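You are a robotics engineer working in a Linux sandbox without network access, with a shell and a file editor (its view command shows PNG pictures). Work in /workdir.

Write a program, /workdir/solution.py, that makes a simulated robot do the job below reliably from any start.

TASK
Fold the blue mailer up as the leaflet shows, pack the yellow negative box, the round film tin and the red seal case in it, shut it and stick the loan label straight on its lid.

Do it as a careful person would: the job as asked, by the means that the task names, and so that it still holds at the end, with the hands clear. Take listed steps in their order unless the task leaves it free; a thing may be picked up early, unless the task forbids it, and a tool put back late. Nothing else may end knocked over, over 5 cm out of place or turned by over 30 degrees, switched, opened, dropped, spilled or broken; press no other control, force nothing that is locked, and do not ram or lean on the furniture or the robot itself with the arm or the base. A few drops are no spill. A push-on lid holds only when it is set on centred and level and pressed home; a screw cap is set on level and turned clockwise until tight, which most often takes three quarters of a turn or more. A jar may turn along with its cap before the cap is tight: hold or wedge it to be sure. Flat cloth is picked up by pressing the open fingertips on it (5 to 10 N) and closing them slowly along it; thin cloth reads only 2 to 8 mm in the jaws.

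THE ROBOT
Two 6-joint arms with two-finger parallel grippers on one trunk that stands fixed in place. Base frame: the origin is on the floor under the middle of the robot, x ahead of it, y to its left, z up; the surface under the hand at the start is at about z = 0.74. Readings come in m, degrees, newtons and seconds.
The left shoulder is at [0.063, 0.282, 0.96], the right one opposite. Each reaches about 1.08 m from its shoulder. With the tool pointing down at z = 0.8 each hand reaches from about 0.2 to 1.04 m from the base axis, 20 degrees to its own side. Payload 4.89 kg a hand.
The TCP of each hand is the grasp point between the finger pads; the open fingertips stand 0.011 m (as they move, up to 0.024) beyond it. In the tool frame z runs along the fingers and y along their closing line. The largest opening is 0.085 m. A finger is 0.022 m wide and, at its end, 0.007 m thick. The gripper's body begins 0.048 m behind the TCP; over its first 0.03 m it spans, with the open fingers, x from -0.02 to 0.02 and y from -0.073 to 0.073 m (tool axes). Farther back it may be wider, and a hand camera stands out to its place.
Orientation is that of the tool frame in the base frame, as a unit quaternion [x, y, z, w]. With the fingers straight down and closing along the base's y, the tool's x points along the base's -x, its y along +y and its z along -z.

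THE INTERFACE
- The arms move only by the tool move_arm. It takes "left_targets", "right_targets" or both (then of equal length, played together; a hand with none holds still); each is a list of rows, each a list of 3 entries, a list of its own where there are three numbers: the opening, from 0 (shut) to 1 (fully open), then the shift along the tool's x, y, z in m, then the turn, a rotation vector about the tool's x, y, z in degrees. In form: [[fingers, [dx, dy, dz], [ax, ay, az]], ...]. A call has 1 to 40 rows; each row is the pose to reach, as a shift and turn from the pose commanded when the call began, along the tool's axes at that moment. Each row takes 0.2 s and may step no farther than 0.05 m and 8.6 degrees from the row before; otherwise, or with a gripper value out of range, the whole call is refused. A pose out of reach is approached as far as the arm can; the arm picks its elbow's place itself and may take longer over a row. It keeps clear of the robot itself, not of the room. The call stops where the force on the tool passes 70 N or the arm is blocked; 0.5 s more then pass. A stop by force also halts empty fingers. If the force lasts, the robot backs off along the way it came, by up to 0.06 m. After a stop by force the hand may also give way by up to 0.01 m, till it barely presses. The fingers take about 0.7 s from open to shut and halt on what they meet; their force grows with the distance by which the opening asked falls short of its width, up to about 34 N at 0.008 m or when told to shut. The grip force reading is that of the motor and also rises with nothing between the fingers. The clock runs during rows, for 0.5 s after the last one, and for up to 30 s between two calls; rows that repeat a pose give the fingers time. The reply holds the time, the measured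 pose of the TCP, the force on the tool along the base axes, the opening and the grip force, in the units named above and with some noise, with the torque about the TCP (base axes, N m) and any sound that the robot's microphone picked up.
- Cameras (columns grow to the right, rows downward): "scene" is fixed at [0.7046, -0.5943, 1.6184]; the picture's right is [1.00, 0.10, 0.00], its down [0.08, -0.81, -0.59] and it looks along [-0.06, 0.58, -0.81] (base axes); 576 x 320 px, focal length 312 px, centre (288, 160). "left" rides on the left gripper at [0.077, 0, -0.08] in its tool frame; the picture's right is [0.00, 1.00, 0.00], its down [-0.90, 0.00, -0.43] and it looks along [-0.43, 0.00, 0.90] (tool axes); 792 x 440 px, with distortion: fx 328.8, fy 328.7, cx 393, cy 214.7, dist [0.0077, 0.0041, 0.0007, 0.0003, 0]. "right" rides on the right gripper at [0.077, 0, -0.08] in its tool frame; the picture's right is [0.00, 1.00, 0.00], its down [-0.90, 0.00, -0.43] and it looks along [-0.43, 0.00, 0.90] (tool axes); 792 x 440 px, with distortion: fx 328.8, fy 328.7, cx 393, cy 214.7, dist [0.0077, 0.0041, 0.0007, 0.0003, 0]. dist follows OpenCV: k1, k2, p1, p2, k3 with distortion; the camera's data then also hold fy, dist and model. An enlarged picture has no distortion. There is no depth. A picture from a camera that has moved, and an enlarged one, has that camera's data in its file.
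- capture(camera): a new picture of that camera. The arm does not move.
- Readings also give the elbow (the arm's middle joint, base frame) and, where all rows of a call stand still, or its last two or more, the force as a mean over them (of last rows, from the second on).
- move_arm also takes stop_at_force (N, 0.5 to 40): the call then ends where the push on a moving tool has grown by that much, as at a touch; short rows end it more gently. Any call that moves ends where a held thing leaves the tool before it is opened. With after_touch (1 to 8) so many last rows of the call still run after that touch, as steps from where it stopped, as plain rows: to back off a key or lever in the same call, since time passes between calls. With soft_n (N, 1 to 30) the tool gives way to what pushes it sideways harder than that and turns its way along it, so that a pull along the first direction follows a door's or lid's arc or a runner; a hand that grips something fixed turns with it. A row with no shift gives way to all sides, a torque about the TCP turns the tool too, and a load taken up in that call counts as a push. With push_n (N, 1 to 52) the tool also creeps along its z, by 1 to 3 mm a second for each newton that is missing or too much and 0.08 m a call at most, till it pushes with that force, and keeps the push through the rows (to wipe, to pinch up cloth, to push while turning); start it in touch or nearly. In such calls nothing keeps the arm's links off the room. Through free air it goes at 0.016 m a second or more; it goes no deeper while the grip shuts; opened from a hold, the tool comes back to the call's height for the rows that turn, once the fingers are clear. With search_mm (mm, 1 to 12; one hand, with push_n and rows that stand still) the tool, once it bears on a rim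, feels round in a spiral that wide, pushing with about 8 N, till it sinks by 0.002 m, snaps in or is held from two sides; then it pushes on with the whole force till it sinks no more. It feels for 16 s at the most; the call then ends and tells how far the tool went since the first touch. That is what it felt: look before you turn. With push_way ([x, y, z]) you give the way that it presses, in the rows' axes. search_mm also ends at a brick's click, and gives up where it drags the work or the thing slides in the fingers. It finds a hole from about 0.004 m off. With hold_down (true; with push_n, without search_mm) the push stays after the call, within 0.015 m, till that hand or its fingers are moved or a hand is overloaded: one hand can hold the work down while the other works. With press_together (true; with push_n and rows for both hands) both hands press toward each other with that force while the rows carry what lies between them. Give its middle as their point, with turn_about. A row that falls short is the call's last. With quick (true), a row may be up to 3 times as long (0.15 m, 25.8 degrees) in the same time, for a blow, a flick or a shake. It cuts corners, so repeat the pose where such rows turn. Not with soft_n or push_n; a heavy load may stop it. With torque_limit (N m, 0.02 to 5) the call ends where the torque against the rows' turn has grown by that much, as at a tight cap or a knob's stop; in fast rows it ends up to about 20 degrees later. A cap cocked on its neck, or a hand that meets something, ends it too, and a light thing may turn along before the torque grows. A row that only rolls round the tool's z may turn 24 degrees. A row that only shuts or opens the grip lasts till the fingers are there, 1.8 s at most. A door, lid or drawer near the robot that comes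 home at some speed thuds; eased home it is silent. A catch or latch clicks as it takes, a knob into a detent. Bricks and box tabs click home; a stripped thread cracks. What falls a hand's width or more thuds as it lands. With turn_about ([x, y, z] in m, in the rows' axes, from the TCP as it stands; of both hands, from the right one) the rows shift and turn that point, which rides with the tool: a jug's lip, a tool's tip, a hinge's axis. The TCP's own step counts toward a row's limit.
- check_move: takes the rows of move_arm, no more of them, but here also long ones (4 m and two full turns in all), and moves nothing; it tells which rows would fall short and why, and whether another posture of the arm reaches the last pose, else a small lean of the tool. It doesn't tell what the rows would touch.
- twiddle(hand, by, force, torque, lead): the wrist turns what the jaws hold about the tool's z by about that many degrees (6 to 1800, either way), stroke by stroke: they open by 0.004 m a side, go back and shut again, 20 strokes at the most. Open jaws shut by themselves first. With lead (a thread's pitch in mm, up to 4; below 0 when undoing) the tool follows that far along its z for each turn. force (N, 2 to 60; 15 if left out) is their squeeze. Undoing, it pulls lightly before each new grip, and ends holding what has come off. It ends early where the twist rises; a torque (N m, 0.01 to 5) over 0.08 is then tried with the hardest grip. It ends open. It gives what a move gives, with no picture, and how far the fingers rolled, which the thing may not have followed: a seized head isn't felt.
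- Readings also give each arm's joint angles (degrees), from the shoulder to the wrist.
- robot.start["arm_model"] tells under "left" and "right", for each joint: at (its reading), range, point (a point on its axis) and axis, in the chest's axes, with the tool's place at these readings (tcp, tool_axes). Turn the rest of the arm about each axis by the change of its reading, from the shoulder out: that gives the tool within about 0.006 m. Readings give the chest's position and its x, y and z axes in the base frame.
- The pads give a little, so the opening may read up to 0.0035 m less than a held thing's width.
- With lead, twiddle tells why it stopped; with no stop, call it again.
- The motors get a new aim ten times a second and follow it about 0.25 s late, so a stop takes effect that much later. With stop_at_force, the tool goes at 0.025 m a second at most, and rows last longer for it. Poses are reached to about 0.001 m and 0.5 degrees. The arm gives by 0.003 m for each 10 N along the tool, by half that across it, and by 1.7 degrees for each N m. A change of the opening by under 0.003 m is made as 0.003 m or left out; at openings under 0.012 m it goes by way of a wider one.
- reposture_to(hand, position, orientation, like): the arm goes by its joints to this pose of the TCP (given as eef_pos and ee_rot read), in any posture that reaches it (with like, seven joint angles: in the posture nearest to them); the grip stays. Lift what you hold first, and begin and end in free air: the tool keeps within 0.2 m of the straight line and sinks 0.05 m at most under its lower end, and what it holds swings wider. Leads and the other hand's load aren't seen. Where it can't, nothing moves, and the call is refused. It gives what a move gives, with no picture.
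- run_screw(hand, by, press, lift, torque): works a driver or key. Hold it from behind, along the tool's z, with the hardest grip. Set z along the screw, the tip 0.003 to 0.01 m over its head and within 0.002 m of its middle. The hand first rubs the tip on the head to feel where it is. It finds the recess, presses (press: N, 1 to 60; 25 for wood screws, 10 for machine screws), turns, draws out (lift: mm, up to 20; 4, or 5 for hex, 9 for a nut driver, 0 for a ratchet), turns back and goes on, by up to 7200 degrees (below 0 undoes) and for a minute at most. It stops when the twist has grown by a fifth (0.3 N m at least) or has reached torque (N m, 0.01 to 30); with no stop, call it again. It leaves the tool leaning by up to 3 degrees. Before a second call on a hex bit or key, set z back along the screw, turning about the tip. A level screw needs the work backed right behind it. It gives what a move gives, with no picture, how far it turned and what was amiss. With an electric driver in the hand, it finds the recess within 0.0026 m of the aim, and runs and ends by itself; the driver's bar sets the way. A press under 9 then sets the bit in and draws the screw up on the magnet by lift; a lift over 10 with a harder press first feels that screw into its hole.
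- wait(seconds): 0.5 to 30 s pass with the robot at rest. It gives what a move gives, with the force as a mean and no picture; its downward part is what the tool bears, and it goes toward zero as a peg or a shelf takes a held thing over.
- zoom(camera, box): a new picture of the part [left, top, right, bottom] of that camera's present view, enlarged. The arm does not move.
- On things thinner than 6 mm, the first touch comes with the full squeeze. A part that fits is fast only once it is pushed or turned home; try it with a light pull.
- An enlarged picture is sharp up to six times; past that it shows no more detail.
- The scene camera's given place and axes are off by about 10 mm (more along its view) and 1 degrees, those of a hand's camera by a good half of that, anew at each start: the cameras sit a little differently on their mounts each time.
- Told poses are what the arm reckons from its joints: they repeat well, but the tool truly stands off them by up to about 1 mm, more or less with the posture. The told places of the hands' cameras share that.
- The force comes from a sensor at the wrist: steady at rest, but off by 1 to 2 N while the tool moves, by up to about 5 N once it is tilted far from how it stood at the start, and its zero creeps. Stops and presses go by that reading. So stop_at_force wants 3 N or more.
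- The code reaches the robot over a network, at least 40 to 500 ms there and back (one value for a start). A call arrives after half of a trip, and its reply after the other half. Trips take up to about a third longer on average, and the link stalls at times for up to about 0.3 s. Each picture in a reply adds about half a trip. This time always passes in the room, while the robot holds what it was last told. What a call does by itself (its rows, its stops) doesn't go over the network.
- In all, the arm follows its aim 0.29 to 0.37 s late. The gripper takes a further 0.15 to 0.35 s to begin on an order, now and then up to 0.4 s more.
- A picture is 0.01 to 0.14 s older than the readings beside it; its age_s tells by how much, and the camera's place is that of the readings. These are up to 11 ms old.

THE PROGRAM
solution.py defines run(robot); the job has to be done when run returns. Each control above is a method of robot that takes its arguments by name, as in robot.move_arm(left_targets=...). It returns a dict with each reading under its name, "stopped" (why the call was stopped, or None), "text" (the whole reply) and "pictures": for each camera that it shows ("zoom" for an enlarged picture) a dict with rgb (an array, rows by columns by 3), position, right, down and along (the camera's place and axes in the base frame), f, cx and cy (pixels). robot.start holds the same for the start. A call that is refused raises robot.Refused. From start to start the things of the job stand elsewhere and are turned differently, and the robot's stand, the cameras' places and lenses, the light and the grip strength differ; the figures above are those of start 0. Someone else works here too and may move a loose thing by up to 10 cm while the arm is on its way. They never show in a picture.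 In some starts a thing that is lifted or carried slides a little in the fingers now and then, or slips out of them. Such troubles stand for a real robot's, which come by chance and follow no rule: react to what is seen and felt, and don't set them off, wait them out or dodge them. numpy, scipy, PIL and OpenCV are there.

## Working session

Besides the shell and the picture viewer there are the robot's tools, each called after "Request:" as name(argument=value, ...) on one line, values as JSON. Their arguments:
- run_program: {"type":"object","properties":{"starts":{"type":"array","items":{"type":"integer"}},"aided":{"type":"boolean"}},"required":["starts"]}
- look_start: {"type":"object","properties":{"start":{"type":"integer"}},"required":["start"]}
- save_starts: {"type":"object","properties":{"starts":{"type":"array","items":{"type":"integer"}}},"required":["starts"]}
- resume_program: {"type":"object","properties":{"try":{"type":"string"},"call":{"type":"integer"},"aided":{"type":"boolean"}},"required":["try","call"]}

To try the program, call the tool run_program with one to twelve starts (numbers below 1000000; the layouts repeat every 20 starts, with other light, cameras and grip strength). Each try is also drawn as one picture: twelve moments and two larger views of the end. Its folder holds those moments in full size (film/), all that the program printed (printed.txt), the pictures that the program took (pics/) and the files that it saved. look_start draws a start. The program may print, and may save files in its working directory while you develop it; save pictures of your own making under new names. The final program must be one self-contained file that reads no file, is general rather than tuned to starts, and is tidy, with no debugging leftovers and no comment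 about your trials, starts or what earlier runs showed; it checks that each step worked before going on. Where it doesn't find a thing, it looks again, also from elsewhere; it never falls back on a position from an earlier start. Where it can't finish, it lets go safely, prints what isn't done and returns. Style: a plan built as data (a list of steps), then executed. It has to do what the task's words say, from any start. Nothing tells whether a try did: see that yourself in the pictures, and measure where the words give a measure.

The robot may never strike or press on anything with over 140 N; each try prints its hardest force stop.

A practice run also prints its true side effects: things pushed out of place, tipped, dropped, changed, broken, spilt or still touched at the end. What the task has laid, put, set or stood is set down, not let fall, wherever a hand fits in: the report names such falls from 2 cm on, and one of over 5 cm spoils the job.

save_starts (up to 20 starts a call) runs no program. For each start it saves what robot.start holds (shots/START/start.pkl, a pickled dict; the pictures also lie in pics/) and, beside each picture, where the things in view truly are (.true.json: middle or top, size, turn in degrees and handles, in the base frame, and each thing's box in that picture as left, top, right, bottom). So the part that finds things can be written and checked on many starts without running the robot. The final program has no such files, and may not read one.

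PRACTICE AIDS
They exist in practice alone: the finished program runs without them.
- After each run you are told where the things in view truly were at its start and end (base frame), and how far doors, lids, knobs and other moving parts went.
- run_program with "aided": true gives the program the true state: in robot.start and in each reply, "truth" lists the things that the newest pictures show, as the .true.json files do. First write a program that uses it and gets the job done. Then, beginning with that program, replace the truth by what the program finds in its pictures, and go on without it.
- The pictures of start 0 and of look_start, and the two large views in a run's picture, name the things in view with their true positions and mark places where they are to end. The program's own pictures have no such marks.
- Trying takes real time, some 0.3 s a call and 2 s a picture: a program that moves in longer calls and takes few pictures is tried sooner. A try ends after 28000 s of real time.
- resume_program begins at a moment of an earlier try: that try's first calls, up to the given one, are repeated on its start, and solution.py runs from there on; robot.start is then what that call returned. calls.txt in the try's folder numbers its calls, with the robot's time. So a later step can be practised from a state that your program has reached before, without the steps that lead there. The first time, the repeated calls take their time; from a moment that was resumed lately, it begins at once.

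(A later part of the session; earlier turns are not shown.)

Request:
run_program(starts=[340,344,345,347,348,357,352,343])

```text
start 340: the program ran to its end; ended at 983 s after 407 calls; force stops 0; side effects: none; picture: runs/058_start340/film.png
truly, at the start (base frame, m): blue mailer middle [0.624, -0.036, 0.741], turned -112.0 degrees; yellow negative box middle [0.538, 0.319, 0.753], turned 92.0 degrees; blue mailer inside top [0.628, -0.037, 0.743], turned -112.0 degrees; round film tin middle [0.619, 0.321, 0.753], turned 92.0 degrees; red seal case middle [0.7, 0.323, 0.753], turned 92.0 degrees; loan label middle [0.66, -0.345, 0.815], turned -94.0 degrees; label feeder middle [0.696, -0.347, 0.777], turned -94.0 degrees; pine loan tray middle [0.618, 0.321, 0.745], turned 92.0 degrees; blue mailer right back ear middle [0.66, -0.193, 0.741], turned to 0.0 degrees (shut 90.0, open 0.0); blue mailer right wall top middle [0.559, -0.198, 0.741], turned to 0.0 degrees (shut 90.0, open 0.0); blue mailer right inner wall middle [0.547, -0.23, 0.741], turned to 0.0 degrees (shut 90.0, open 0.0); blue mailer right outer wall middle [0.572, -0.166, 0.741], turned to 0.0 degrees (shut 90.0, open 0.0); blue mailer right lid wing middle [0.752, -0.216, 0.741], turned to 0.0 degrees (shut 90.0, open 0.0); blue mailer back wall middle [0.711, -0.07, 0.741], turned to -0.0 degrees (shut 90.0, open 0.0); blue mailer left front ear middle [0.588, 0.121, 0.741], turned to -0.0 degrees (shut 90.0, open 0.0); blue mailer right front ear middle [0.49, -0.124, 0.741], turned to -0.0 degrees (shut 90.0, open 0.0)
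truly, at the end (base frame, m): loan label middle [0.592, -0.049, 0.804], turned -90.0 degrees; blue mailer right wall top middle [0.591, -0.138, 0.805], turned to 80.5 degrees (shut 90.0, open 0.0); blue mailer left wall top middle [0.589, 0.073, 0.805], turned to 80.3 degrees (shut 90.0, open 0.0); blue mailer right lid wing middle [0.592, -0.129, 0.779], turned to 90.1 degrees (shut 90.0, open 0.0); blue mailer left lid wing middle [0.59, 0.065, 0.779], turned to 89.5 degrees (shut 90.0, open 0.0); blue mailer right outer wall middle [0.591, -0.141, 0.773], turned to 89.6 degrees (shut 90.0, open 0.0); blue mailer right inner wall middle [0.591, -0.134, 0.775], turned to 98.8 degrees (shut 90.0, open 0.0); blue mailer left outer wall middle [0.589, 0.076, 0.773], turned to 89.6 degrees (shut 90.0, open 0.0); blue mailer left inner wall middle [0.589, 0.069, 0.775], turned to 98.9 degrees (shut 90.0, open 0.0); blue mailer lid middle [0.591, -0.032, 0.802], turned to 91.5 degrees (shut 90.0, open 0.0); label feeder middle [0.696, -0.348, 0.777], turned -94.0 degrees; blue mailer front wall middle [0.528, -0.033, 0.773], turned to 89.4 degrees (shut 90.0, open 0.0); blue mailer tuck flap middle [0.531, -0.033, 0.772], turned to 88.1 degrees (shut 90.0, open 0.0); blue mailer back wall middle [0.651, -0.032, 0.773], turned to 90.7 degrees (shut 90.0, open 0.0); pine loan tray middle [0.618, 0.321, 0.745], turned 92.0 degrees
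truly, parts that move: blue mailer right back ear turns from 90 (shut) to 0 (open) degrees: 0 at the start, -60.5 to 167.8 on the way, 89.6 at the end; blue mailer right wall top turns from 90 (shut) to 0 (open) degrees: 0 at the start, -0.6 to 81.8 on the way, 80.5 at the end; blue mailer right inner wall turns from 90 (shut) to 0 (open) degrees: 0 at the start, 0 to 140.7 on the way, 98.8 at the end; blue mailer right outer wall turns from 90 (shut) to 0 (open) degrees: 0 at the start, 0 to 90.5 on the way, 89.6 at the end; blue mailer right lid wing turns from 90 (shut) to 0 (open) degrees: 0 at the start, 0 to 172 on the way, 90.1 at the end; blue mailer back wall turns from 90 (shut) to 0 (open) degrees: -0 at the start, -0 to 155.5 on the way, 90.7 at the end; blue mailer left front ear turns from 90 (shut) to 0 (open) degrees: -0 at the start, -65.6 to 172 on the way, 89.6 at the end; blue mailer right front ear turns from 90 (shut) to 0 (open) degrees: -0 at the start, -64.3 to 172 on the way, 89.6 at the end
Hitch in "pack the round film tin": stopped in row 5 (left hand): the held thing left the tool; the commanded pose is now the measured one
All done.

start 344: the program ran to its end; ended at 1054 s after 407 calls; force stops 0; side effects: none; picture: runs/058_start344/film.png
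truly, at the start (base frame, m): blue mailer middle [0.612, 0.018, 0.741], turned -60.0 degrees; yellow negative box middle [0.67, 0.345, 0.753], turned -90.0 degrees; blue mailer inside top [0.615, 0.02, 0.743], turned -60.0 degrees; round film tin middle [0.589, 0.345, 0.753], turned -90.0 degrees; red seal case middle [0.508, 0.345, 0.753], turned -90.0 degrees; loan label middle [0.579, -0.391, 0.815], turned -71.0 degrees; pine loan tray middle [0.59, 0.345, 0.745], turned -90.0 degrees; blue mailer right front ear middle [0.599, -0.142, 0.741], turned to -0.0 degrees (shut 90.0, open 0.0); blue mailer left inner wall middle [0.506, 0.199, 0.741], turned to 0.0 degrees (shut 90.0, open 0.0); blue mailer right outer wall middle [0.682, -0.103, 0.741], turned to 0.0 degrees (shut 90.0, open 0.0); blue mailer right wall top middle [0.7, -0.133, 0.741], turned to 0.0 degrees (shut 90.0, open 0.0); blue mailer right inner wall middle [0.717, -0.162, 0.741], turned to 0.0 degrees (shut 90.0, open 0.0); blue mailer left wall top middle [0.524, 0.17, 0.741], turned to 0.0 degrees (shut 90.0, open 0.0); blue mailer left back ear middle [0.624, 0.179, 0.741], turned to 0.0 degrees (shut 90.0, open 0.0); blue mailer front wall middle [0.531, -0.028, 0.741], turned to 0.0 degrees (shut 90.0, open 0.0); label feeder middle [0.614, -0.379, 0.777], turned -71.0 degrees
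truly, at the end (base frame, m): loan label middle [0.597, -0.038, 0.804], turned -91.0 degrees; blue mailer left wall top middle [0.594, 0.086, 0.805], turned to 82.1 degrees (shut 90.0, open 0.0); blue mailer right wall top middle [0.595, -0.124, 0.805], turned to 85.0 degrees (shut 90.0, open 0.0); blue mailer left lid wing middle [0.595, 0.077, 0.779], turned to 90.8 degrees (shut 90.0, open 0.0); blue mailer right lid wing middle [0.595, -0.116, 0.779], turned to 90.8 degrees (shut 90.0, open 0.0); blue mailer left outer wall middle [0.594, 0.089, 0.773], turned to 89.6 degrees (shut 90.0, open 0.0); blue mailer right outer wall middle [0.595, -0.128, 0.773], turned to 89.6 degrees (shut 90.0, open 0.0); blue mailer left inner wall middle [0.594, 0.082, 0.774], turned to 97.2 degrees (shut 90.0, open 0.0); blue mailer right inner wall middle [0.595, -0.121, 0.774], turned to 94.3 degrees (shut 90.0, open 0.0); blue mailer lid middle [0.595, -0.019, 0.802], turned to 91.5 degrees (shut 90.0, open 0.0); label feeder middle [0.614, -0.379, 0.777], turned -71.0 degrees; blue mailer front wall middle [0.532, -0.019, 0.773], turned to 89.4 degrees (shut 90.0, open 0.0); blue mailer tuck flap middle [0.536, -0.019, 0.772], turned to 88.1 degrees (shut 90.0, open 0.0); blue mailer back wall middle [0.655, -0.019, 0.773], turned to 90.7 degrees (shut 90.0, open 0.0); pine loan tray middle [0.59, 0.345, 0.745], turned -90.0 degrees
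truly, parts that move: blue mailer right front ear turns from 90 (shut) to 0 (open) degrees: -0 at the start, -63 to 172 on the way, 89.5 at the end; blue mailer left inner wall turns from 90 (shut) to 0 (open) degrees: 0 at the start, 0 to 140.5 on the way, 97.2 at the end; blue mailer right outer wall turns from 90 (shut) to 0 (open) degrees: 0 at the start, 0 to 90.5 on the way, 89.6 at the end; blue mailer right wall top turns from 90 (shut) to 0 (open) degrees: 0 at the start, -0.6 to 86.4 on the way, 85 at the end; blue mailer right inner wall turns from 90 (shut) to 0 (open) degrees: 0 at the start, 0 to 141.1 on the way, 94.3 at the end; blue mailer left wall top turns from 90 (shut) to 0 (open) degrees: 0 at the start, -0.7 to 83.3 on the way, 82.1 at the end; blue mailer left back ear turns from 90 (shut) to 0 (open) degrees: 0 at the start, -59.4 to 169 on the way, 89.6 at the end; blue mailer front wall turns from 90 (shut) to 0 (open) degrees: 0 at the start, 0 to 157.4 on the way, 89.4 at the end
Hitch in "fold the front wall up": the edge has slipped off the finger
All done.

start 345: the program ran to its end; ended at 1014 s after 404 calls; force stops 0; side effects: none; picture: runs/058_start345/film.png
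truly, at the start (base frame, m): blue mailer middle [0.672, 0.007, 0.741], turned -107.0 degrees; yellow negative box middle [0.653, 0.436, 0.753], turned 54.0 degrees; blue mailer inside top [0.676, 0.005, 0.743], turned -107.0 degrees; round film tin middle [0.719, 0.388, 0.753], turned 54.0 degrees; red seal case middle [0.784, 0.341, 0.753], turned 54.0 degrees; loan label middle [0.737, -0.332, 0.815], turned -88.0 degrees; blue mailer right front ear middle [0.545, -0.092, 0.741], turned to -0.0 degrees (shut 90.0, open 0.0); blue mailer right outer wall middle [0.63, -0.127, 0.741], turned to 0.0 degrees (shut 90.0, open 0.0); blue mailer right wall top middle [0.62, -0.16, 0.741], turned to 0.0 degrees (shut 90.0, open 0.0); blue mailer front wall middle [0.584, 0.034, 0.741], turned to 0.0 degrees (shut 90.0, open 0.0); blue mailer right inner wall middle [0.61, -0.193, 0.741], turned to 0.0 degrees (shut 90.0, open 0.0); pine loan tray middle [0.718, 0.389, 0.745], turned 54.0 degrees; blue mailer left front ear middle [0.624, 0.16, 0.741], turned to -0.0 degrees (shut 90.0, open 0.0); blue mailer right back ear middle [0.72, -0.147, 0.741], turned to 0.0 degrees (shut 90.0, open 0.0); blue mailer left inner wall middle [0.735, 0.206, 0.741], turned to 0.0 degrees (shut 90.0, open 0.0); blue mailer back wall middle [0.761, -0.021, 0.741], turned to 0.0 degrees (shut 90.0, open 0.0)
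truly, at the end (base frame, m): loan label middle [0.648, 0.022, 0.804], turned -89.0 degrees; blue mailer left wall top middle [0.643, 0.143, 0.805], turned to 84.6 degrees (shut 90.0, open 0.0); blue mailer right wall top middle [0.651, -0.067, 0.805], turned to 83.2 degrees (shut 90.0, open 0.0); blue mailer left lid wing middle [0.644, 0.135, 0.779], turned to 90.7 degrees (shut 90.0, open 0.0); blue mailer right lid wing middle [0.651, -0.059, 0.779], turned to 90.8 degrees (shut 90.0, open 0.0); blue mailer left outer wall middle [0.643, 0.146, 0.773], turned to 89.6 degrees (shut 90.0, open 0.0); blue mailer right outer wall middle [0.651, -0.07, 0.773], turned to 89.6 degrees (shut 90.0, open 0.0); blue mailer left inner wall middle [0.643, 0.139, 0.774], turned to 94.7 degrees (shut 90.0, open 0.0); blue mailer right inner wall middle [0.651, -0.063, 0.774], turned to 96.1 degrees (shut 90.0, open 0.0); blue mailer lid middle [0.648, 0.038, 0.802], turned to 91.5 degrees (shut 90.0, open 0.0); blue mailer front wall middle [0.585, 0.036, 0.773], turned to 89.4 degrees (shut 90.0, open 0.0); blue mailer tuck flap middle [0.588, 0.036, 0.772], turned to 88.1 degrees (shut 90.0, open 0.0); blue mailer back wall middle [0.708, 0.04, 0.773], turned to 90.7 degrees (shut 90.0, open 0.0); label feeder middle [0.774, -0.331, 0.777], turned -88.0 degrees; pine loan tray middle [0.717, 0.389, 0.745], turned 54.0 degrees
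truly, parts that move: blue mailer right front ear turns from 90 (shut) to 0 (open) degrees: -0 at the start, -64.4 to 172 on the way, 89.5 at the end; blue mailer right outer wall turns from 90 (shut) to 0 (open) degrees: 0 at the start, 0 to 90.5 on the way, 89.6 at the end; blue mailer right wall top turns from 90 (shut) to 0 (open) degrees: 0 at the start, -0.5 to 84.4 on the way, 83.2 at the end; blue mailer front wall turns from 90 (shut) to 0 (open) degrees: 0 at the start, 0 to 157.3 on the way, 89.4 at the end; blue mailer right inner wall turns from 90 (shut) to 0 (open) degrees: 0 at the start, 0 to 140.7 on the way, 96.1 at the end; blue mailer left front ear turns from 90 (shut) to 0 (open) degrees: -0 at the start, -66.1 to 172 on the way, 89.5 at the end; blue mailer right back ear turns from 90 (shut) to 0 (open) degrees: 0 at the start, -33.1 to 168.8 on the way, 89.6 at the end; blue mailer left inner wall turns from 90 (shut) to 0 (open) degrees: 0 at the start, 0 to 138.9 on the way, 94.7 at the end
All done.

start 347: the program ran to its end; ended at 940 s after 377 calls; force stops 0; side effects: none; picture: runs/058_start347/film.png
truly, at the start (base frame, m): blue mailer middle [0.617, -0.091, 0.741], turned -64.0 degrees; yellow negative box middle [0.72, 0.295, 0.753], turned -90.0 degrees; blue mailer inside top [0.62, -0.09, 0.743], turned -64.0 degrees; round film tin middle [0.639, 0.295, 0.753], turned -90.0 degrees; red seal case middle [0.558, 0.295, 0.753], turned -90.0 degrees; loan label middle [0.655, -0.434, 0.815], turned -78.0 degrees; label feeder middle [0.691, -0.426, 0.777], turned -78.0 degrees; blue mailer right inner wall middle [0.707, -0.28, 0.741], turned to 0.0 degrees (shut 90.0, open 0.0); blue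 mailer right wall top middle [0.693, -0.249, 0.741], turned to 0.0 degrees (shut 90.0, open 0.0); blue mailer right outer wall middle [0.677, -0.218, 0.741], turned to 0.0 degrees (shut 90.0, open 0.0); blue mailer right front ear middle [0.591, -0.251, 0.741], turned to -0.0 degrees (shut 90.0, open 0.0); blue mailer right back ear middle [0.757, -0.171, 0.741], turned to 0.0 degrees (shut 90.0, open 0.0); blue mailer front wall middle [0.533, -0.132, 0.741], turned to 0.0 degrees (shut 90.0, open 0.0); pine loan tray middle [0.64, 0.295, 0.745], turned -90.0 degrees; blue mailer right lid wing middle [0.836, -0.12, 0.741], turned to 0.0 degrees (shut 90.0, open 0.0); blue mailer back wall middle [0.701, -0.051, 0.741], turned to 0.0 degrees (shut 90.0, open 0.0)
truly, at the end (base frame, m): loan label middle [0.583, -0.076, 0.804], turned -90.0 degrees; blue mailer left wall top middle [0.581, 0.045, 0.805], turned to 80.1 degrees (shut 90.0, open 0.0); blue mailer right wall top middle [0.584, -0.166, 0.805], turned to 82.9 degrees (shut 90.0, open 0.0); blue mailer left lid wing middle [0.582, 0.037, 0.779], turned to 90.0 degrees (shut 90.0, open 0.0); blue mailer right lid wing middle [0.584, -0.157, 0.779], turned to 90.4 degrees (shut 90.0, open 0.0); blue mailer left outer wall middle [0.581, 0.048, 0.773], turned to 89.6 degrees (shut 90.0, open 0.0); blue mailer left inner wall middle [0.581, 0.041, 0.775], turned to 99.1 degrees (shut 90.0, open 0.0); blue mailer right outer wall middle [0.584, -0.169, 0.773], turned to 89.6 degrees (shut 90.0, open 0.0); blue mailer right inner wall middle [0.584, -0.162, 0.774], turned to 96.4 degrees (shut 90.0, open 0.0); blue mailer lid middle [0.583, -0.06, 0.802], turned to 91.5 degrees (shut 90.0, open 0.0); blue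 mailer front wall middle [0.52, -0.061, 0.773], turned to 89.4 degrees (shut 90.0, open 0.0); blue mailer tuck flap middle [0.524, -0.061, 0.772], turned to 88.1 degrees (shut 90.0, open 0.0); blue mailer back wall middle [0.643, -0.06, 0.773], turned to 90.7 degrees (shut 90.0, open 0.0); label feeder middle [0.691, -0.426, 0.777], turned -78.0 degrees; pine loan tray middle [0.64, 0.295, 0.745], turned -90.0 degrees
truly, parts that move: blue mailer right inner wall turns from 90 (shut) to 0 (open) degrees: 0 at the start, 0 to 140.9 on the way, 96.4 at the end; blue mailer right wall top turns from 90 (shut) to 0 (open) degrees: 0 at the start, -0.7 to 84.2 on the way, 82.9 at the end; blue mailer right outer wall turns from 90 (shut) to 0 (open) degrees: 0 at the start, 0 to 90.5 on the way, 89.6 at the end; blue mailer right front ear turns from 90 (shut) to 0 (open) degrees: -0 at the start, -65.4 to 172 on the way, 89.5 at the end; blue mailer right back ear turns from 90 (shut) to 0 (open) degrees: 0 at the start, -59.8 to 170 on the way, 89.5 at the end; blue mailer front wall turns from 90 (shut) to 0 (open) degrees: 0 at the start, 0 to 157.4 on the way, 89.4 at the end; blue mailer right lid wing turns from 90 (shut) to 0 (open) degrees: 0 at the start, 0 to 172 on the way, 90.4 at the end; blue mailer back wall turns from 90 (shut) to 0 (open) degrees: 0 at the start, 0 to 155.3 on the way, 90.7 at the end
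All done.

start 348: the program ran to its end; ended at 1095 s after 407 calls; force stops 0; side effects: none; picture: runs/058_start348/film.png
truly, at the start (base frame, m): blue mailer middle [0.539, -0.015, 0.741], turned -111.0 degrees; yellow negative box middle [0.67, 0.345, 0.753], turned -90.0 degrees; blue mailer inside top [0.542, -0.016, 0.743], turned -111.0 degrees; round film tin middle [0.589, 0.345, 0.753], turned -90.0 degrees; red seal case middle [0.508, 0.345, 0.753], turned -90.0 degrees; loan label middle [0.619, -0.337, 0.815], turned -83.0 degrees; small yellow t-shirt middle [0.849, 0.503, 0.783], its own corners (two of the hem, then the upper outer ends) [[0.786, 0.515, 0.747], [0.865, 0.527, 0.747], [0.872, 0.435, 0.766], [0.793, 0.56, 0.746]], the middle of its top edge [0.94, 0.448, 0.746], 15% lying open; pine loan tray middle [0.59, 0.345, 0.745], turned -90.0 degrees; small linen hamper middle [0.845, 0.502, 0.785], turned -90.0 degrees; blue mailer back wall middle [0.625, -0.049, 0.741], turned to 0.0 degrees (shut 90.0, open 0.0); blue mailer right outer wall middle [0.488, -0.145, 0.741], turned to 0.0 degrees (shut 90.0, open 0.0); blue mailer right back ear middle [0.576, -0.172, 0.741], turned to 0.0 degrees (shut 90.0, open 0.0); blue mailer right wall top middle [0.475, -0.178, 0.741], turned to 0.0 degrees (shut 90.0, open 0.0); blue mailer front wall middle [0.452, 0.019, 0.741], turned to 0.0 degrees (shut 90.0, open 0.0); blue mailer right front ear middle [0.405, -0.105, 0.741], turned to -0.0 degrees (shut 90.0, open 0.0); blue mailer lid middle [0.711, -0.082, 0.741], turned to 0.0 degrees (shut 90.0, open 0.0)
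truly, at the end (base frame, m): loan label middle [0.597, -0.036, 0.804], turned -92.0 degrees; blue mailer left wall top middle [0.595, 0.086, 0.805], turned to 85.6 degrees (shut 90.0, open 0.0); blue mailer right wall top middle [0.595, -0.124, 0.805], turned to 84.6 degrees (shut 90.0, open 0.0); blue mailer left lid wing middle [0.595, 0.077, 0.779], turned to 90.9 degrees (shut 90.0, open 0.0); blue mailer right lid wing middle [0.596, -0.116, 0.779], turned to 91.2 degrees (shut 90.0, open 0.0); blue mailer left outer wall middle [0.595, 0.089, 0.773], turned to 89.6 degrees (shut 90.0, open 0.0); blue mailer left inner wall middle [0.595, 0.082, 0.774], turned to 93.7 degrees (shut 90.0, open 0.0); blue mailer right outer wall middle [0.595, -0.128, 0.773], turned to 89.6 degrees (shut 90.0, open 0.0); blue mailer right inner wall middle [0.595, -0.121, 0.774], turned to 94.7 degrees (shut 90.0, open 0.0); blue mailer lid middle [0.596, -0.019, 0.802], turned to 91.5 degrees (shut 90.0, open 0.0); label feeder middle [0.656, -0.333, 0.777], turned -83.0 degrees; blue mailer front wall middle [0.533, -0.019, 0.773], turned to 89.4 degrees (shut 90.0, open 0.0); blue mailer tuck flap middle [0.536, -0.019, 0.772], turned to 88.1 degrees (shut 90.0, open 0.0); blue mailer back wall middle [0.656, -0.019, 0.773], turned to 90.7 degrees (shut 90.0, open 0.0); pine loan tray middle [0.589, 0.345, 0.745], turned -90.0 degrees
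truly, parts that move: blue mailer back wall turns from 90 (shut) to 0 (open) degrees: 0 at the start, 0 to 155.6 on the way, 90.7 at the end; blue mailer right outer wall turns from 90 (shut) to 0 (open) degrees: 0 at the start, 0 to 90.5 on the way, 89.6 at the end; blue mailer right back ear turns from 90 (shut) to 0 (open) degrees: 0 at the start, -60.8 to 168.5 on the way, 89.6 at the end; blue mailer right wall top turns from 90 (shut) to 0 (open) degrees: 0 at the start, -0.7 to 85.9 on the way, 84.6 at the end; blue mailer front wall turns from 90 (shut) to 0 (open) degrees: 0 at the start, 0 to 157.2 on the way, 89.4 at the end; blue mailer right front ear turns from 90 (shut) to 0 (open) degrees: -0 at the start, -63.7 to 172 on the way, 89.5 at the end; blue mailer lid turns from 90 (shut) to 0 (open) degrees: 0 at the start, -42.3 to 91.5 on the way, 91.5 at the end; blue mailer right lid wing turns from 90 (shut) to 0 (open) degrees: 0 at the start, 0 to 172 on the way, 91.2 at the end
All done.

start 357: the program ran to its end; ended at 919 s after 367 calls; force stops 0; side effects: none; picture: runs/058_start357/film.png
truly, at the start (base frame, m): blue mailer middle [0.647, 0.0, 0.741], turned -79.0 degrees; yellow negative box middle [0.77, 0.345, 0.753], turned -90.0 degrees; blue mailer inside top [0.65, 0.0, 0.743], turned -79.0 degrees; round film tin middle [0.689, 0.345, 0.753], turned -90.0 degrees; red seal case middle [0.608, 0.345, 0.753], turned -90.0 degrees; loan label middle [0.711, -0.365, 0.815], turned -76.0 degrees; pine loan tray middle [0.69, 0.345, 0.745], turned -90.0 degrees; blue mailer left inner wall middle [0.608, 0.205, 0.741], turned to 0.0 degrees (shut 90.0, open 0.0); blue mailer left wall top middle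 [0.614, 0.171, 0.741], turned to 0.0 degrees (shut 90.0, open 0.0); blue mailer left outer wall middle [0.621, 0.137, 0.741], turned to 0.0 degrees (shut 90.0, open 0.0); blue mailer left back ear middle [0.712, 0.147, 0.741], turned to 0.0 degrees (shut 90.0, open 0.0); blue mailer left front ear middle [0.532, 0.113, 0.741], turned to -0.0 degrees (shut 90.0, open 0.0); blue mailer left lid wing middle [0.807, 0.152, 0.741], turned to 0.0 degrees (shut 90.0, open 0.0); blue mailer right front ear middle [0.581, -0.147, 0.741], turned to -0.0 degrees (shut 90.0, open 0.0); blue mailer right outer wall middle [0.672, -0.138, 0.741], turned to 0.0 degrees (shut 90.0, open 0.0); blue mailer right wall top middle [0.679, -0.172, 0.741], turned to 0.0 degrees (shut 90.0, open 0.0)
truly, at the end (base frame, m): loan label middle [0.632, -0.012, 0.804], turned -87.0 degrees; blue mailer right wall top middle [0.634, -0.098, 0.805], turned to 80.6 degrees (shut 90.0, open 0.0); blue mailer left wall top middle [0.627, 0.112, 0.805], turned to 79.7 degrees (shut 90.0, open 0.0); blue mailer right lid wing middle [0.634, -0.089, 0.779], turned to 90.4 degrees (shut 90.0, open 0.0); blue mailer left lid wing middle [0.628, 0.104, 0.779], turned to 90.3 degrees (shut 90.0, open 0.0); blue mailer right outer wall middle [0.634, -0.101, 0.773], turned to 89.6 degrees (shut 90.0, open 0.0); blue mailer left outer wall middle [0.627, 0.116, 0.773], turned to 89.7 degrees (shut 90.0, open 0.0); blue mailer right inner wall middle [0.634, -0.094, 0.775], turned to 98.7 degrees (shut 90.0, open 0.0); blue mailer left inner wall middle [0.628, 0.109, 0.775], turned to 99.5 degrees (shut 90.0, open 0.0); blue mailer lid middle [0.631, 0.007, 0.802], turned to 91.5 degrees (shut 90.0,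 open 0.0); blue mailer front wall middle [0.569, 0.005, 0.773], turned to 89.4 degrees (shut 90.0, open 0.0); blue mailer tuck flap middle [0.572, 0.006, 0.772], turned to 88.1 degrees (shut 90.0, open 0.0); blue mailer back wall middle [0.692, 0.009, 0.773], turned to 90.7 degrees (shut 90.0, open 0.0); label feeder middle [0.747, -0.357, 0.777], turned -76.0 degrees; pine loan tray middle [0.69, 0.345, 0.745], turned -90.0 degrees
truly, parts that move: blue mailer left inner wall turns from 90 (shut) to 0 (open) degrees: 0 at the start, 0 to 135.9 on the way, 99.5 at the end; blue mailer left wall top turns from 90 (shut) to 0 (open) degrees: 0 at the start, -0.7 to 81 on the way, 79.7 at the end; blue mailer left outer wall turns from 90 (shut) to 0 (open) degrees: 0 at the start, 0 to 90.5 on the way, 89.7 at the end; blue mailer left back ear turns from 90 (shut) to 0 (open) degrees: 0 at the start, -61.7 to 168.8 on the way, 89.6 at the end; blue mailer left front ear turns from 90 (shut) to 0 (open) degrees: -0 at the start, -66.2 to 172 on the way, 89.6 at the end; blue mailer left lid wing turns from 90 (shut) to 0 (open) degrees: 0 at the start, 0 to 172 on the way, 90.3 at the end; blue mailer right front ear turns from 90 (shut) to 0 (open) degrees: -0 at the start, -63.6 to 172 on the way, 89.6 at the end; blue mailer right outer wall turns from 90 (shut) to 0 (open) degrees: 0 at the start, 0 to 90.5 on the way, 89.6 at the end
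All done.

start 352: the program ran to its end; ended at 1050 s after 409 calls; force stops 0; side effects: none; picture: runs/058_start352/film.png
truly, at the start (base frame, m): blue mailer middle [0.455, 0.009, 0.741], turned -98.0 degrees; yellow negative box middle [0.62, 0.345, 0.753], turned -90.0 degrees; blue mailer inside top [0.459, 0.008, 0.743], turned -98.0 degrees; round film tin middle [0.539, 0.345, 0.753], turned -90.0 degrees; red seal case middle [0.458, 0.345, 0.753], turned -90.0 degrees; loan label middle [0.564, -0.357, 0.815], turned -93.0 degrees; blue mailer right lid wing middle [0.623, -0.136, 0.741], turned to 0.0 degrees (shut 90.0, open 0.0); blue mailer lid middle [0.638, -0.016, 0.741], turned to 0.0 degrees (shut 90.0, open 0.0); blue mailer tuck flap middle [0.725, -0.028, 0.741], turned to -0.0 degrees (shut 90.0, open 0.0); blue mailer right back ear middle [0.528, -0.135, 0.741], turned to 0.0 degrees (shut 90.0, open 0.0); blue mailer back wall middle [0.547, -0.004, 0.741], turned to 0.0 degrees (shut 90.0, open 0.0); small yellow t-shirt middle [0.799, 0.503, 0.783], its own corners (two of the hem, then the upper outer ends) [[0.736, 0.515, 0.747], [0.815, 0.527, 0.747], [0.822, 0.435, 0.766], [0.743, 0.56, 0.746]], the middle of its top edge [0.89, 0.449, 0.746], 15% lying open; label feeder middle [0.6, -0.359, 0.777], turned -93.0 degrees; pine loan tray middle [0.54, 0.345, 0.745], turned -90.0 degrees; small linen hamper middle [0.795, 0.502, 0.785], turned -90.0 degrees; blue mailer right outer wall middle [0.436, -0.13, 0.741], turned to 0.0 degrees (shut 90.0, open 0.0)
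truly, at the end (base frame, m): loan label middle [0.587, 0.013, 0.804], turned -91.0 degrees; blue mailer left wall top middle [0.587, 0.134, 0.805], turned to 80.2 degrees (shut 90.0, open 0.0); blue mailer right wall top middle [0.587, -0.076, 0.805], turned to 79.2 degrees (shut 90.0, open 0.0); blue mailer left lid wing middle [0.588, 0.125, 0.779], turned to 91.0 degrees (shut 90.0, open 0.0); blue mailer right lid wing middle [0.587, -0.068, 0.779], turned to 90.9 degrees (shut 90.0, open 0.0); blue mailer left outer wall middle [0.587, 0.137, 0.773], turned to 89.6 degrees (shut 90.0, open 0.0); blue mailer left inner wall middle [0.587, 0.13, 0.775], turned to 99.1 degrees (shut 90.0, open 0.0); blue mailer right outer wall middle [0.587, -0.08, 0.773], turned to 89.7 degrees (shut 90.0, open 0.0); blue mailer right inner wall middle [0.587, -0.073, 0.775], turned to 100.1 degrees (shut 90.0, open 0.0); blue mailer lid middle [0.588, 0.029, 0.802], turned to 91.5 degrees (shut 90.0, open 0.0); blue mailer front wall middle [0.525, 0.029, 0.773], turned to 89.4 degrees (shut 90.0, open 0.0); blue mailer tuck flap middle [0.528, 0.029, 0.772], turned to 88.1 degrees (shut 90.0, open 0.0); blue mailer back wall middle [0.648, 0.029, 0.773], turned to 90.7 degrees (shut 90.0, open 0.0); pine loan tray middle [0.538, 0.345, 0.745], turned -90.0 degrees; label feeder middle [0.6, -0.359, 0.777], turned -93.0 degrees
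truly, parts that move: blue mailer right lid wing turns from 90 (shut) to 0 (open) degrees: 0 at the start, 0 to 172 on the way, 90.9 at the end; blue mailer lid turns from 90 (shut) to 0 (open) degrees: 0 at the start, -43.5 to 91.5 on the way, 91.5 at the end; blue mailer tuck flap turns from 90 (shut) to 0 (open) degrees: -0 at the start, -0 to 108 on the way, 88.1 at the end; blue mailer right back ear turns from 90 (shut) to 0 (open) degrees: 0 at the start, -34.5 to 168.4 on the way, 89.6 at the end; blue mailer back wall turns from 90 (shut) to 0 (open) degrees: 0 at the start, 0 to 156.3 on the way, 90.7 at the end; blue mailer right outer wall turns from 90 (shut) to 0 (open) degrees: 0 at the start, 0 to 90.5 on the way, 89.7 at the end; blue mailer left lid wing turns from 90 (shut) to 0 (open) degrees: 0 at the start, 0 to 172 on the way, 91 at the end; blue mailer left back ear turns from 90 (shut) to 0 (open) degrees: 0 at the start, -63.2 to 167.5 on the way, 89.6 at the end
Hitch in "pack the red seal case": stopped in row 5 (left hand): the held thing left the tool; the commanded pose is now the measured one
All done.

start 343: the program ran to its end; ended at 942 s after 378 calls; force stops 0; side effects: none; picture: runs/058_start343/film.png
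truly, at the start (base frame, m): blue mailer middle [0.468, 0.038, 0.741], turned -101.0 degrees; yellow negative box middle [0.62, 0.395, 0.753], turned -90.0 degrees; blue mailer inside top [0.472, 0.038, 0.743], turned -101.0 degrees; round film tin middle [0.539, 0.395, 0.753], turned -90.0 degrees; red seal case middle [0.458, 0.395, 0.753], turned -90.0 degrees; loan label middle [0.574, -0.287, 0.815], turned -91.0 degrees; blue mailer back wall middle [0.56, 0.021, 0.741], turned to 0.0 degrees (shut 90.0, open 0.0); pine loan tray middle [0.54, 0.395, 0.745], turned -90.0 degrees; blue mailer right back ear middle [0.534, -0.109, 0.741], turned to 0.0 degrees (shut 90.0, open 0.0); blue mailer lid middle [0.65, 0.004, 0.741], turned to 0.0 degrees (shut 90.0, open 0.0); blue mailer right lid wing middle [0.628, -0.115, 0.741], turned to 0.0 degrees (shut 90.0, open 0.0); small yellow t-shirt middle [0.799, 0.553, 0.783], its own corners (two of the hem, then the upper outer ends) [[0.736, 0.565, 0.747], [0.815, 0.577, 0.747], [0.822, 0.485, 0.766], [0.743, 0.61, 0.746]], the middle of its top edge [0.89, 0.499, 0.746], 15% lying open; small linen hamper middle [0.795, 0.552, 0.785], turned -90.0 degrees; blue mailer right outer wall middle [0.442, -0.099, 0.741], turned to 0.0 degrees (shut 90.0, open 0.0); blue mailer right wall top middle [0.436, -0.133, 0.741], turned to 0.0 degrees (shut 90.0, open 0.0); blue mailer tuck flap middle [0.736, -0.013, 0.741], turned to -0.0 degrees (shut 90.0, open 0.0)
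truly, at the end (base frame, m): loan label middle [0.582, 0.083, 0.804], turned -90.0 degrees; blue mailer left wall top middle [0.584, 0.206, 0.805], turned to 85.7 degrees (shut 90.0, open 0.0); blue mailer right wall top middle [0.582, -0.005, 0.805], turned to 81.3 degrees (shut 90.0, open 0.0); blue mailer left lid wing middle [0.585, 0.197, 0.779], turned to 90.2 degrees (shut 90.0, open 0.0); blue mailer right lid wing middle [0.583, 0.004, 0.779], turned to 90.5 degrees (shut 90.0, open 0.0); blue mailer left outer wall middle [0.584, 0.209, 0.773], turned to 89.6 degrees (shut 90.0, open 0.0); blue mailer left inner wall middle [0.584, 0.202, 0.774], turned to 93.6 degrees (shut 90.0, open 0.0); blue mailer right outer wall middle [0.582, -0.008, 0.773], turned to 89.6 degrees (shut 90.0, open 0.0); blue mailer right inner wall middle [0.582, -0.001, 0.775], turned to 98.0 degrees (shut 90.0, open 0.0); blue mailer lid middle [0.584, 0.101, 0.802], turned to 91.5 degrees (shut 90.0, open 0.0); blue mailer front wall middle [0.521, 0.101, 0.773], turned to 89.4 degrees (shut 90.0, open 0.0); blue mailer tuck flap middle [0.525, 0.101, 0.772], turned to 88.1 degrees (shut 90.0, open 0.0); pine loan tray middle [0.54, 0.395, 0.745], turned -90.0 degrees; blue mailer back wall middle [0.644, 0.1, 0.773], turned to 90.7 degrees (shut 90.0, open 0.0); label feeder middle [0.611, -0.288, 0.777], turned -91.0 degrees
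truly, parts that move: blue mailer back wall turns from 90 (shut) to 0 (open) degrees: 0 at the start, 0 to 156 on the way, 90.7 at the end; blue mailer right back ear turns from 90 (shut) to 0 (open) degrees: 0 at the start, -33.9 to 170.5 on the way, 89.6 at the end; blue mailer lid turns from 90 (shut) to 0 (open) degrees: 0 at the start, -43.2 to 91.5 on the way, 91.5 at the end; blue mailer right lid wing turns from 90 (shut) to 0 (open) degrees: 0 at the start, 0 to 172 on the way, 90.5 at the end; blue mailer right outer wall turns from 90 (shut) to 0 (open) degrees: 0 at the start, 0 to 90.5 on the way, 89.6 at the end; blue mailer right wall top turns from 90 (shut) to 0 (open) degrees: 0 at the start, -0.8 to 82.5 on the way, 81.3 at the end; blue mailer tuck flap turns from 90 (shut) to 0 (open) degrees: -0 at the start, -0 to 109.5 on the way, 88.1 at the end; blue mailer left back ear turns from 90 (shut) to 0 (open) degrees: 0 at the start, -62.2 to 169 on the way, 89.6 at the end
All done.
```

```bash
cd /workdir; for d in runs/058*; do echo == $d; grep -v '^  track' $d/log.txt | grep -v '^\[' | cut -c1-170; grep -o 'fit [0-9.]*' $d/log.txt | sort | head -3 | tr '\n' ' '; echo; done; python3 - <<'E'
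import cv2,glob,numpy as np
ims=[]
for d in sorted(glob.glob('/workdir/runs/05[78]_*')):
    f=sorted(glob.glob(d+'/pics/*right.png'))[-1]; im=cv2.imread(f)[90:330,276:516]; im=cv2.resize(im,(400,400)); cv2.putText(im,d[-3:],(5,30),0,1,(0,0,255),2); ims.append(im)
cv2.imwrite('/workdir/view/a.png',np.vstack([np.hstack(ims[i:i+4]) for i in (0,4,8)]))
E
```

```text
== runs/058_start340
    call 176  ['heard: click, click'] {'left': [1, 4, 38]} [9.5]
    call 205  ['heard: click, click'] {'right': [-2, -3, 40]} [9.5]
    call 251 stopped in row 5 (left hand): the held thing left the tool; the commanded pose is now the measured one [] {'left': [0, 0, 0]} [52.4]
  >> (call 251) Hitch in "pack the round film tin": stopped in row 5 (left hand): the held thing left the tool; the commanded pose is now the measured one
  >> (call 407) All done.
end call 407 t=982 cpu=28
fit 0.81 fit 0.81 fit 0.82 
== runs/058_start343
    call 152  ['heard: click, click'] {'left': [-3, 4, 45]} [9.6]
    call 190  ['heard: click, click'] {'right': [-2, -5, 40]} [9.6]
  >> (call 378) All done.
end call 378 t=942 cpu=26
fit 0.77 fit 0.78 fit 0.81 
== runs/058_start344
  >> (call 68) Hitch in "fold the front wall up": the edge has slipped off the finger
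    call 180  ['heard: click, click'] {'left': [-2, 3, 40]} [9.6]
    call 207  ['heard: click, click'] {'right': [-4, -3, 43]} [9.6]
  >> (call 407) All done.
end call 407 t=1053 cpu=28
fit 0.81 fit 0.82 fit 0.82 
== runs/058_start345
    call 178  ['heard: click, click'] {'left': [-4, 3, 42]} [9.6]
    call 205  [] {'right': [-3, -2, 39]} [9.2]
    call 206  ['heard: click, click'] {'right': [-4, -2, 43]} [9.6]
  >> (call 404) All done.
end call 404 t=1013 cpu=27
fit 0.81 fit 0.83 fit 0.83 
== runs/058_start347
    call 152  ['heard: click, click'] {'left': [-3, 6, 38]} [9.5]
    call 190  ['heard: click, click'] {'right': [0, -4, 43]} [9.5]
  >> (call 377) All done.
end call 377 t=940 cpu=25
fit 0.75 fit 0.83 fit 0.84 
== runs/058_start348
    call 100  [] {'right': [-9, -1, 32]} [0.0]
    call 179  ['heard: click, click'] {'left': [-2, 2, 44]} [9.6]
    call 208  [] {'right': [-4, -6, 43]} [9.2]
    call 209  ['heard: click, click'] {'right': [-4, -6, 51]} [9.6]
  >> (call 407) All done.
end call 407 t=1094 cpu=27
fit 0.79 fit 0.83 fit 0.84 
== runs/058_start352
    call 165  ['heard: click, click'] {'left': [-3, 7, 43]} [9.5]
    call 206  ['heard: click, click'] {'right': [-1, -2, 38]} [9.5]
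    call 281 stopped in row 5 (left hand): the held thing left the tool; the commanded pose is now the measured one [] {'left': [0, -1, 0]} [41.1]
  >> (call 281) Hitch in "pack the red seal case": stopped in row 5 (left hand): the held thing left the tool; the commanded pose is now the measured one
  >> (call 409) All done.
end call 409 t=1049 cpu=27
fit 0.82 fit 0.82 fit 0.82 
== runs/058_start357
    call 89  [] {'right': [-10, -3, 32]} [0.0]
    call 142  ['heard: click, click'] {'left': [-2, 3, 38]} [9.5]
    call 180  ['heard: click, click'] {'right': [-2, -5, 38]} [9.5]
  >> (call 367) All done.
end call 367 t=919 cpu=24
fit 0.79 fit 0.80 fit 0.83 
```

View /workdir/view/a.png

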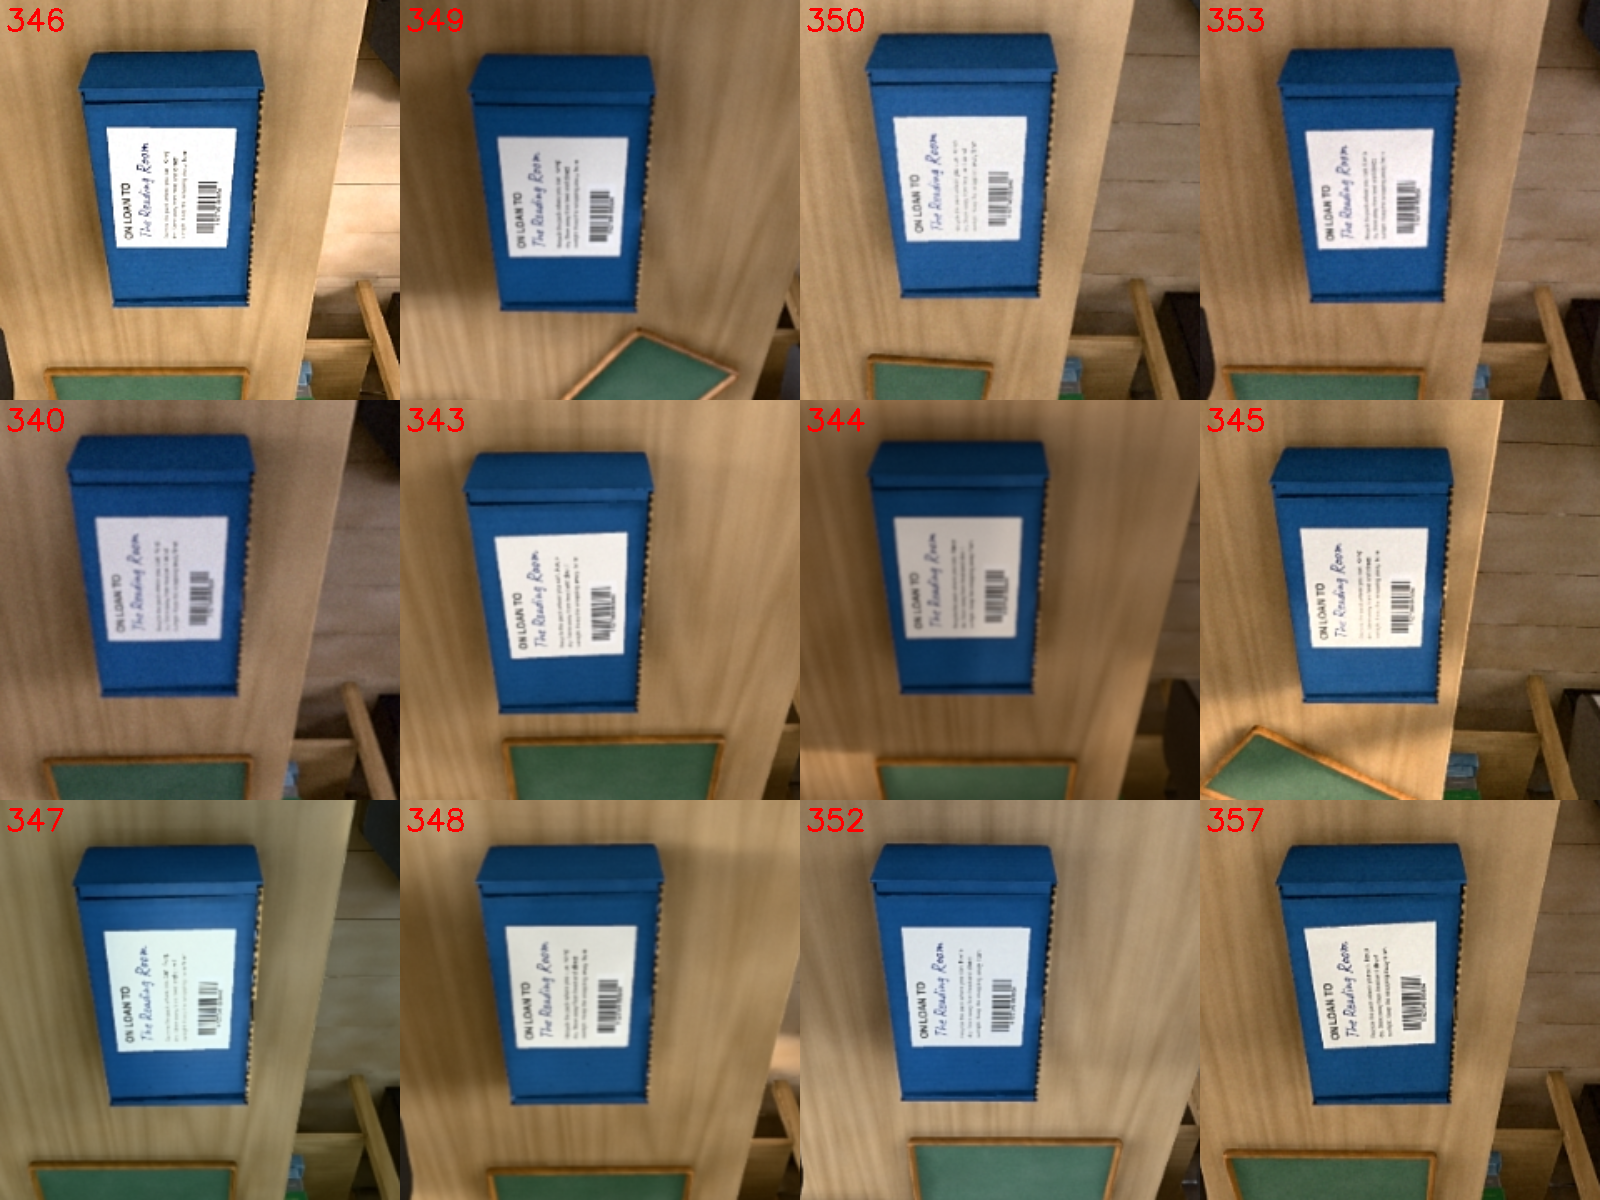

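```bash
cd /workdir; ls view | head -60; ls view | wc -l
```

```text
a.png
b.png
c.png
scenes0.png
scenes1.png
5
```

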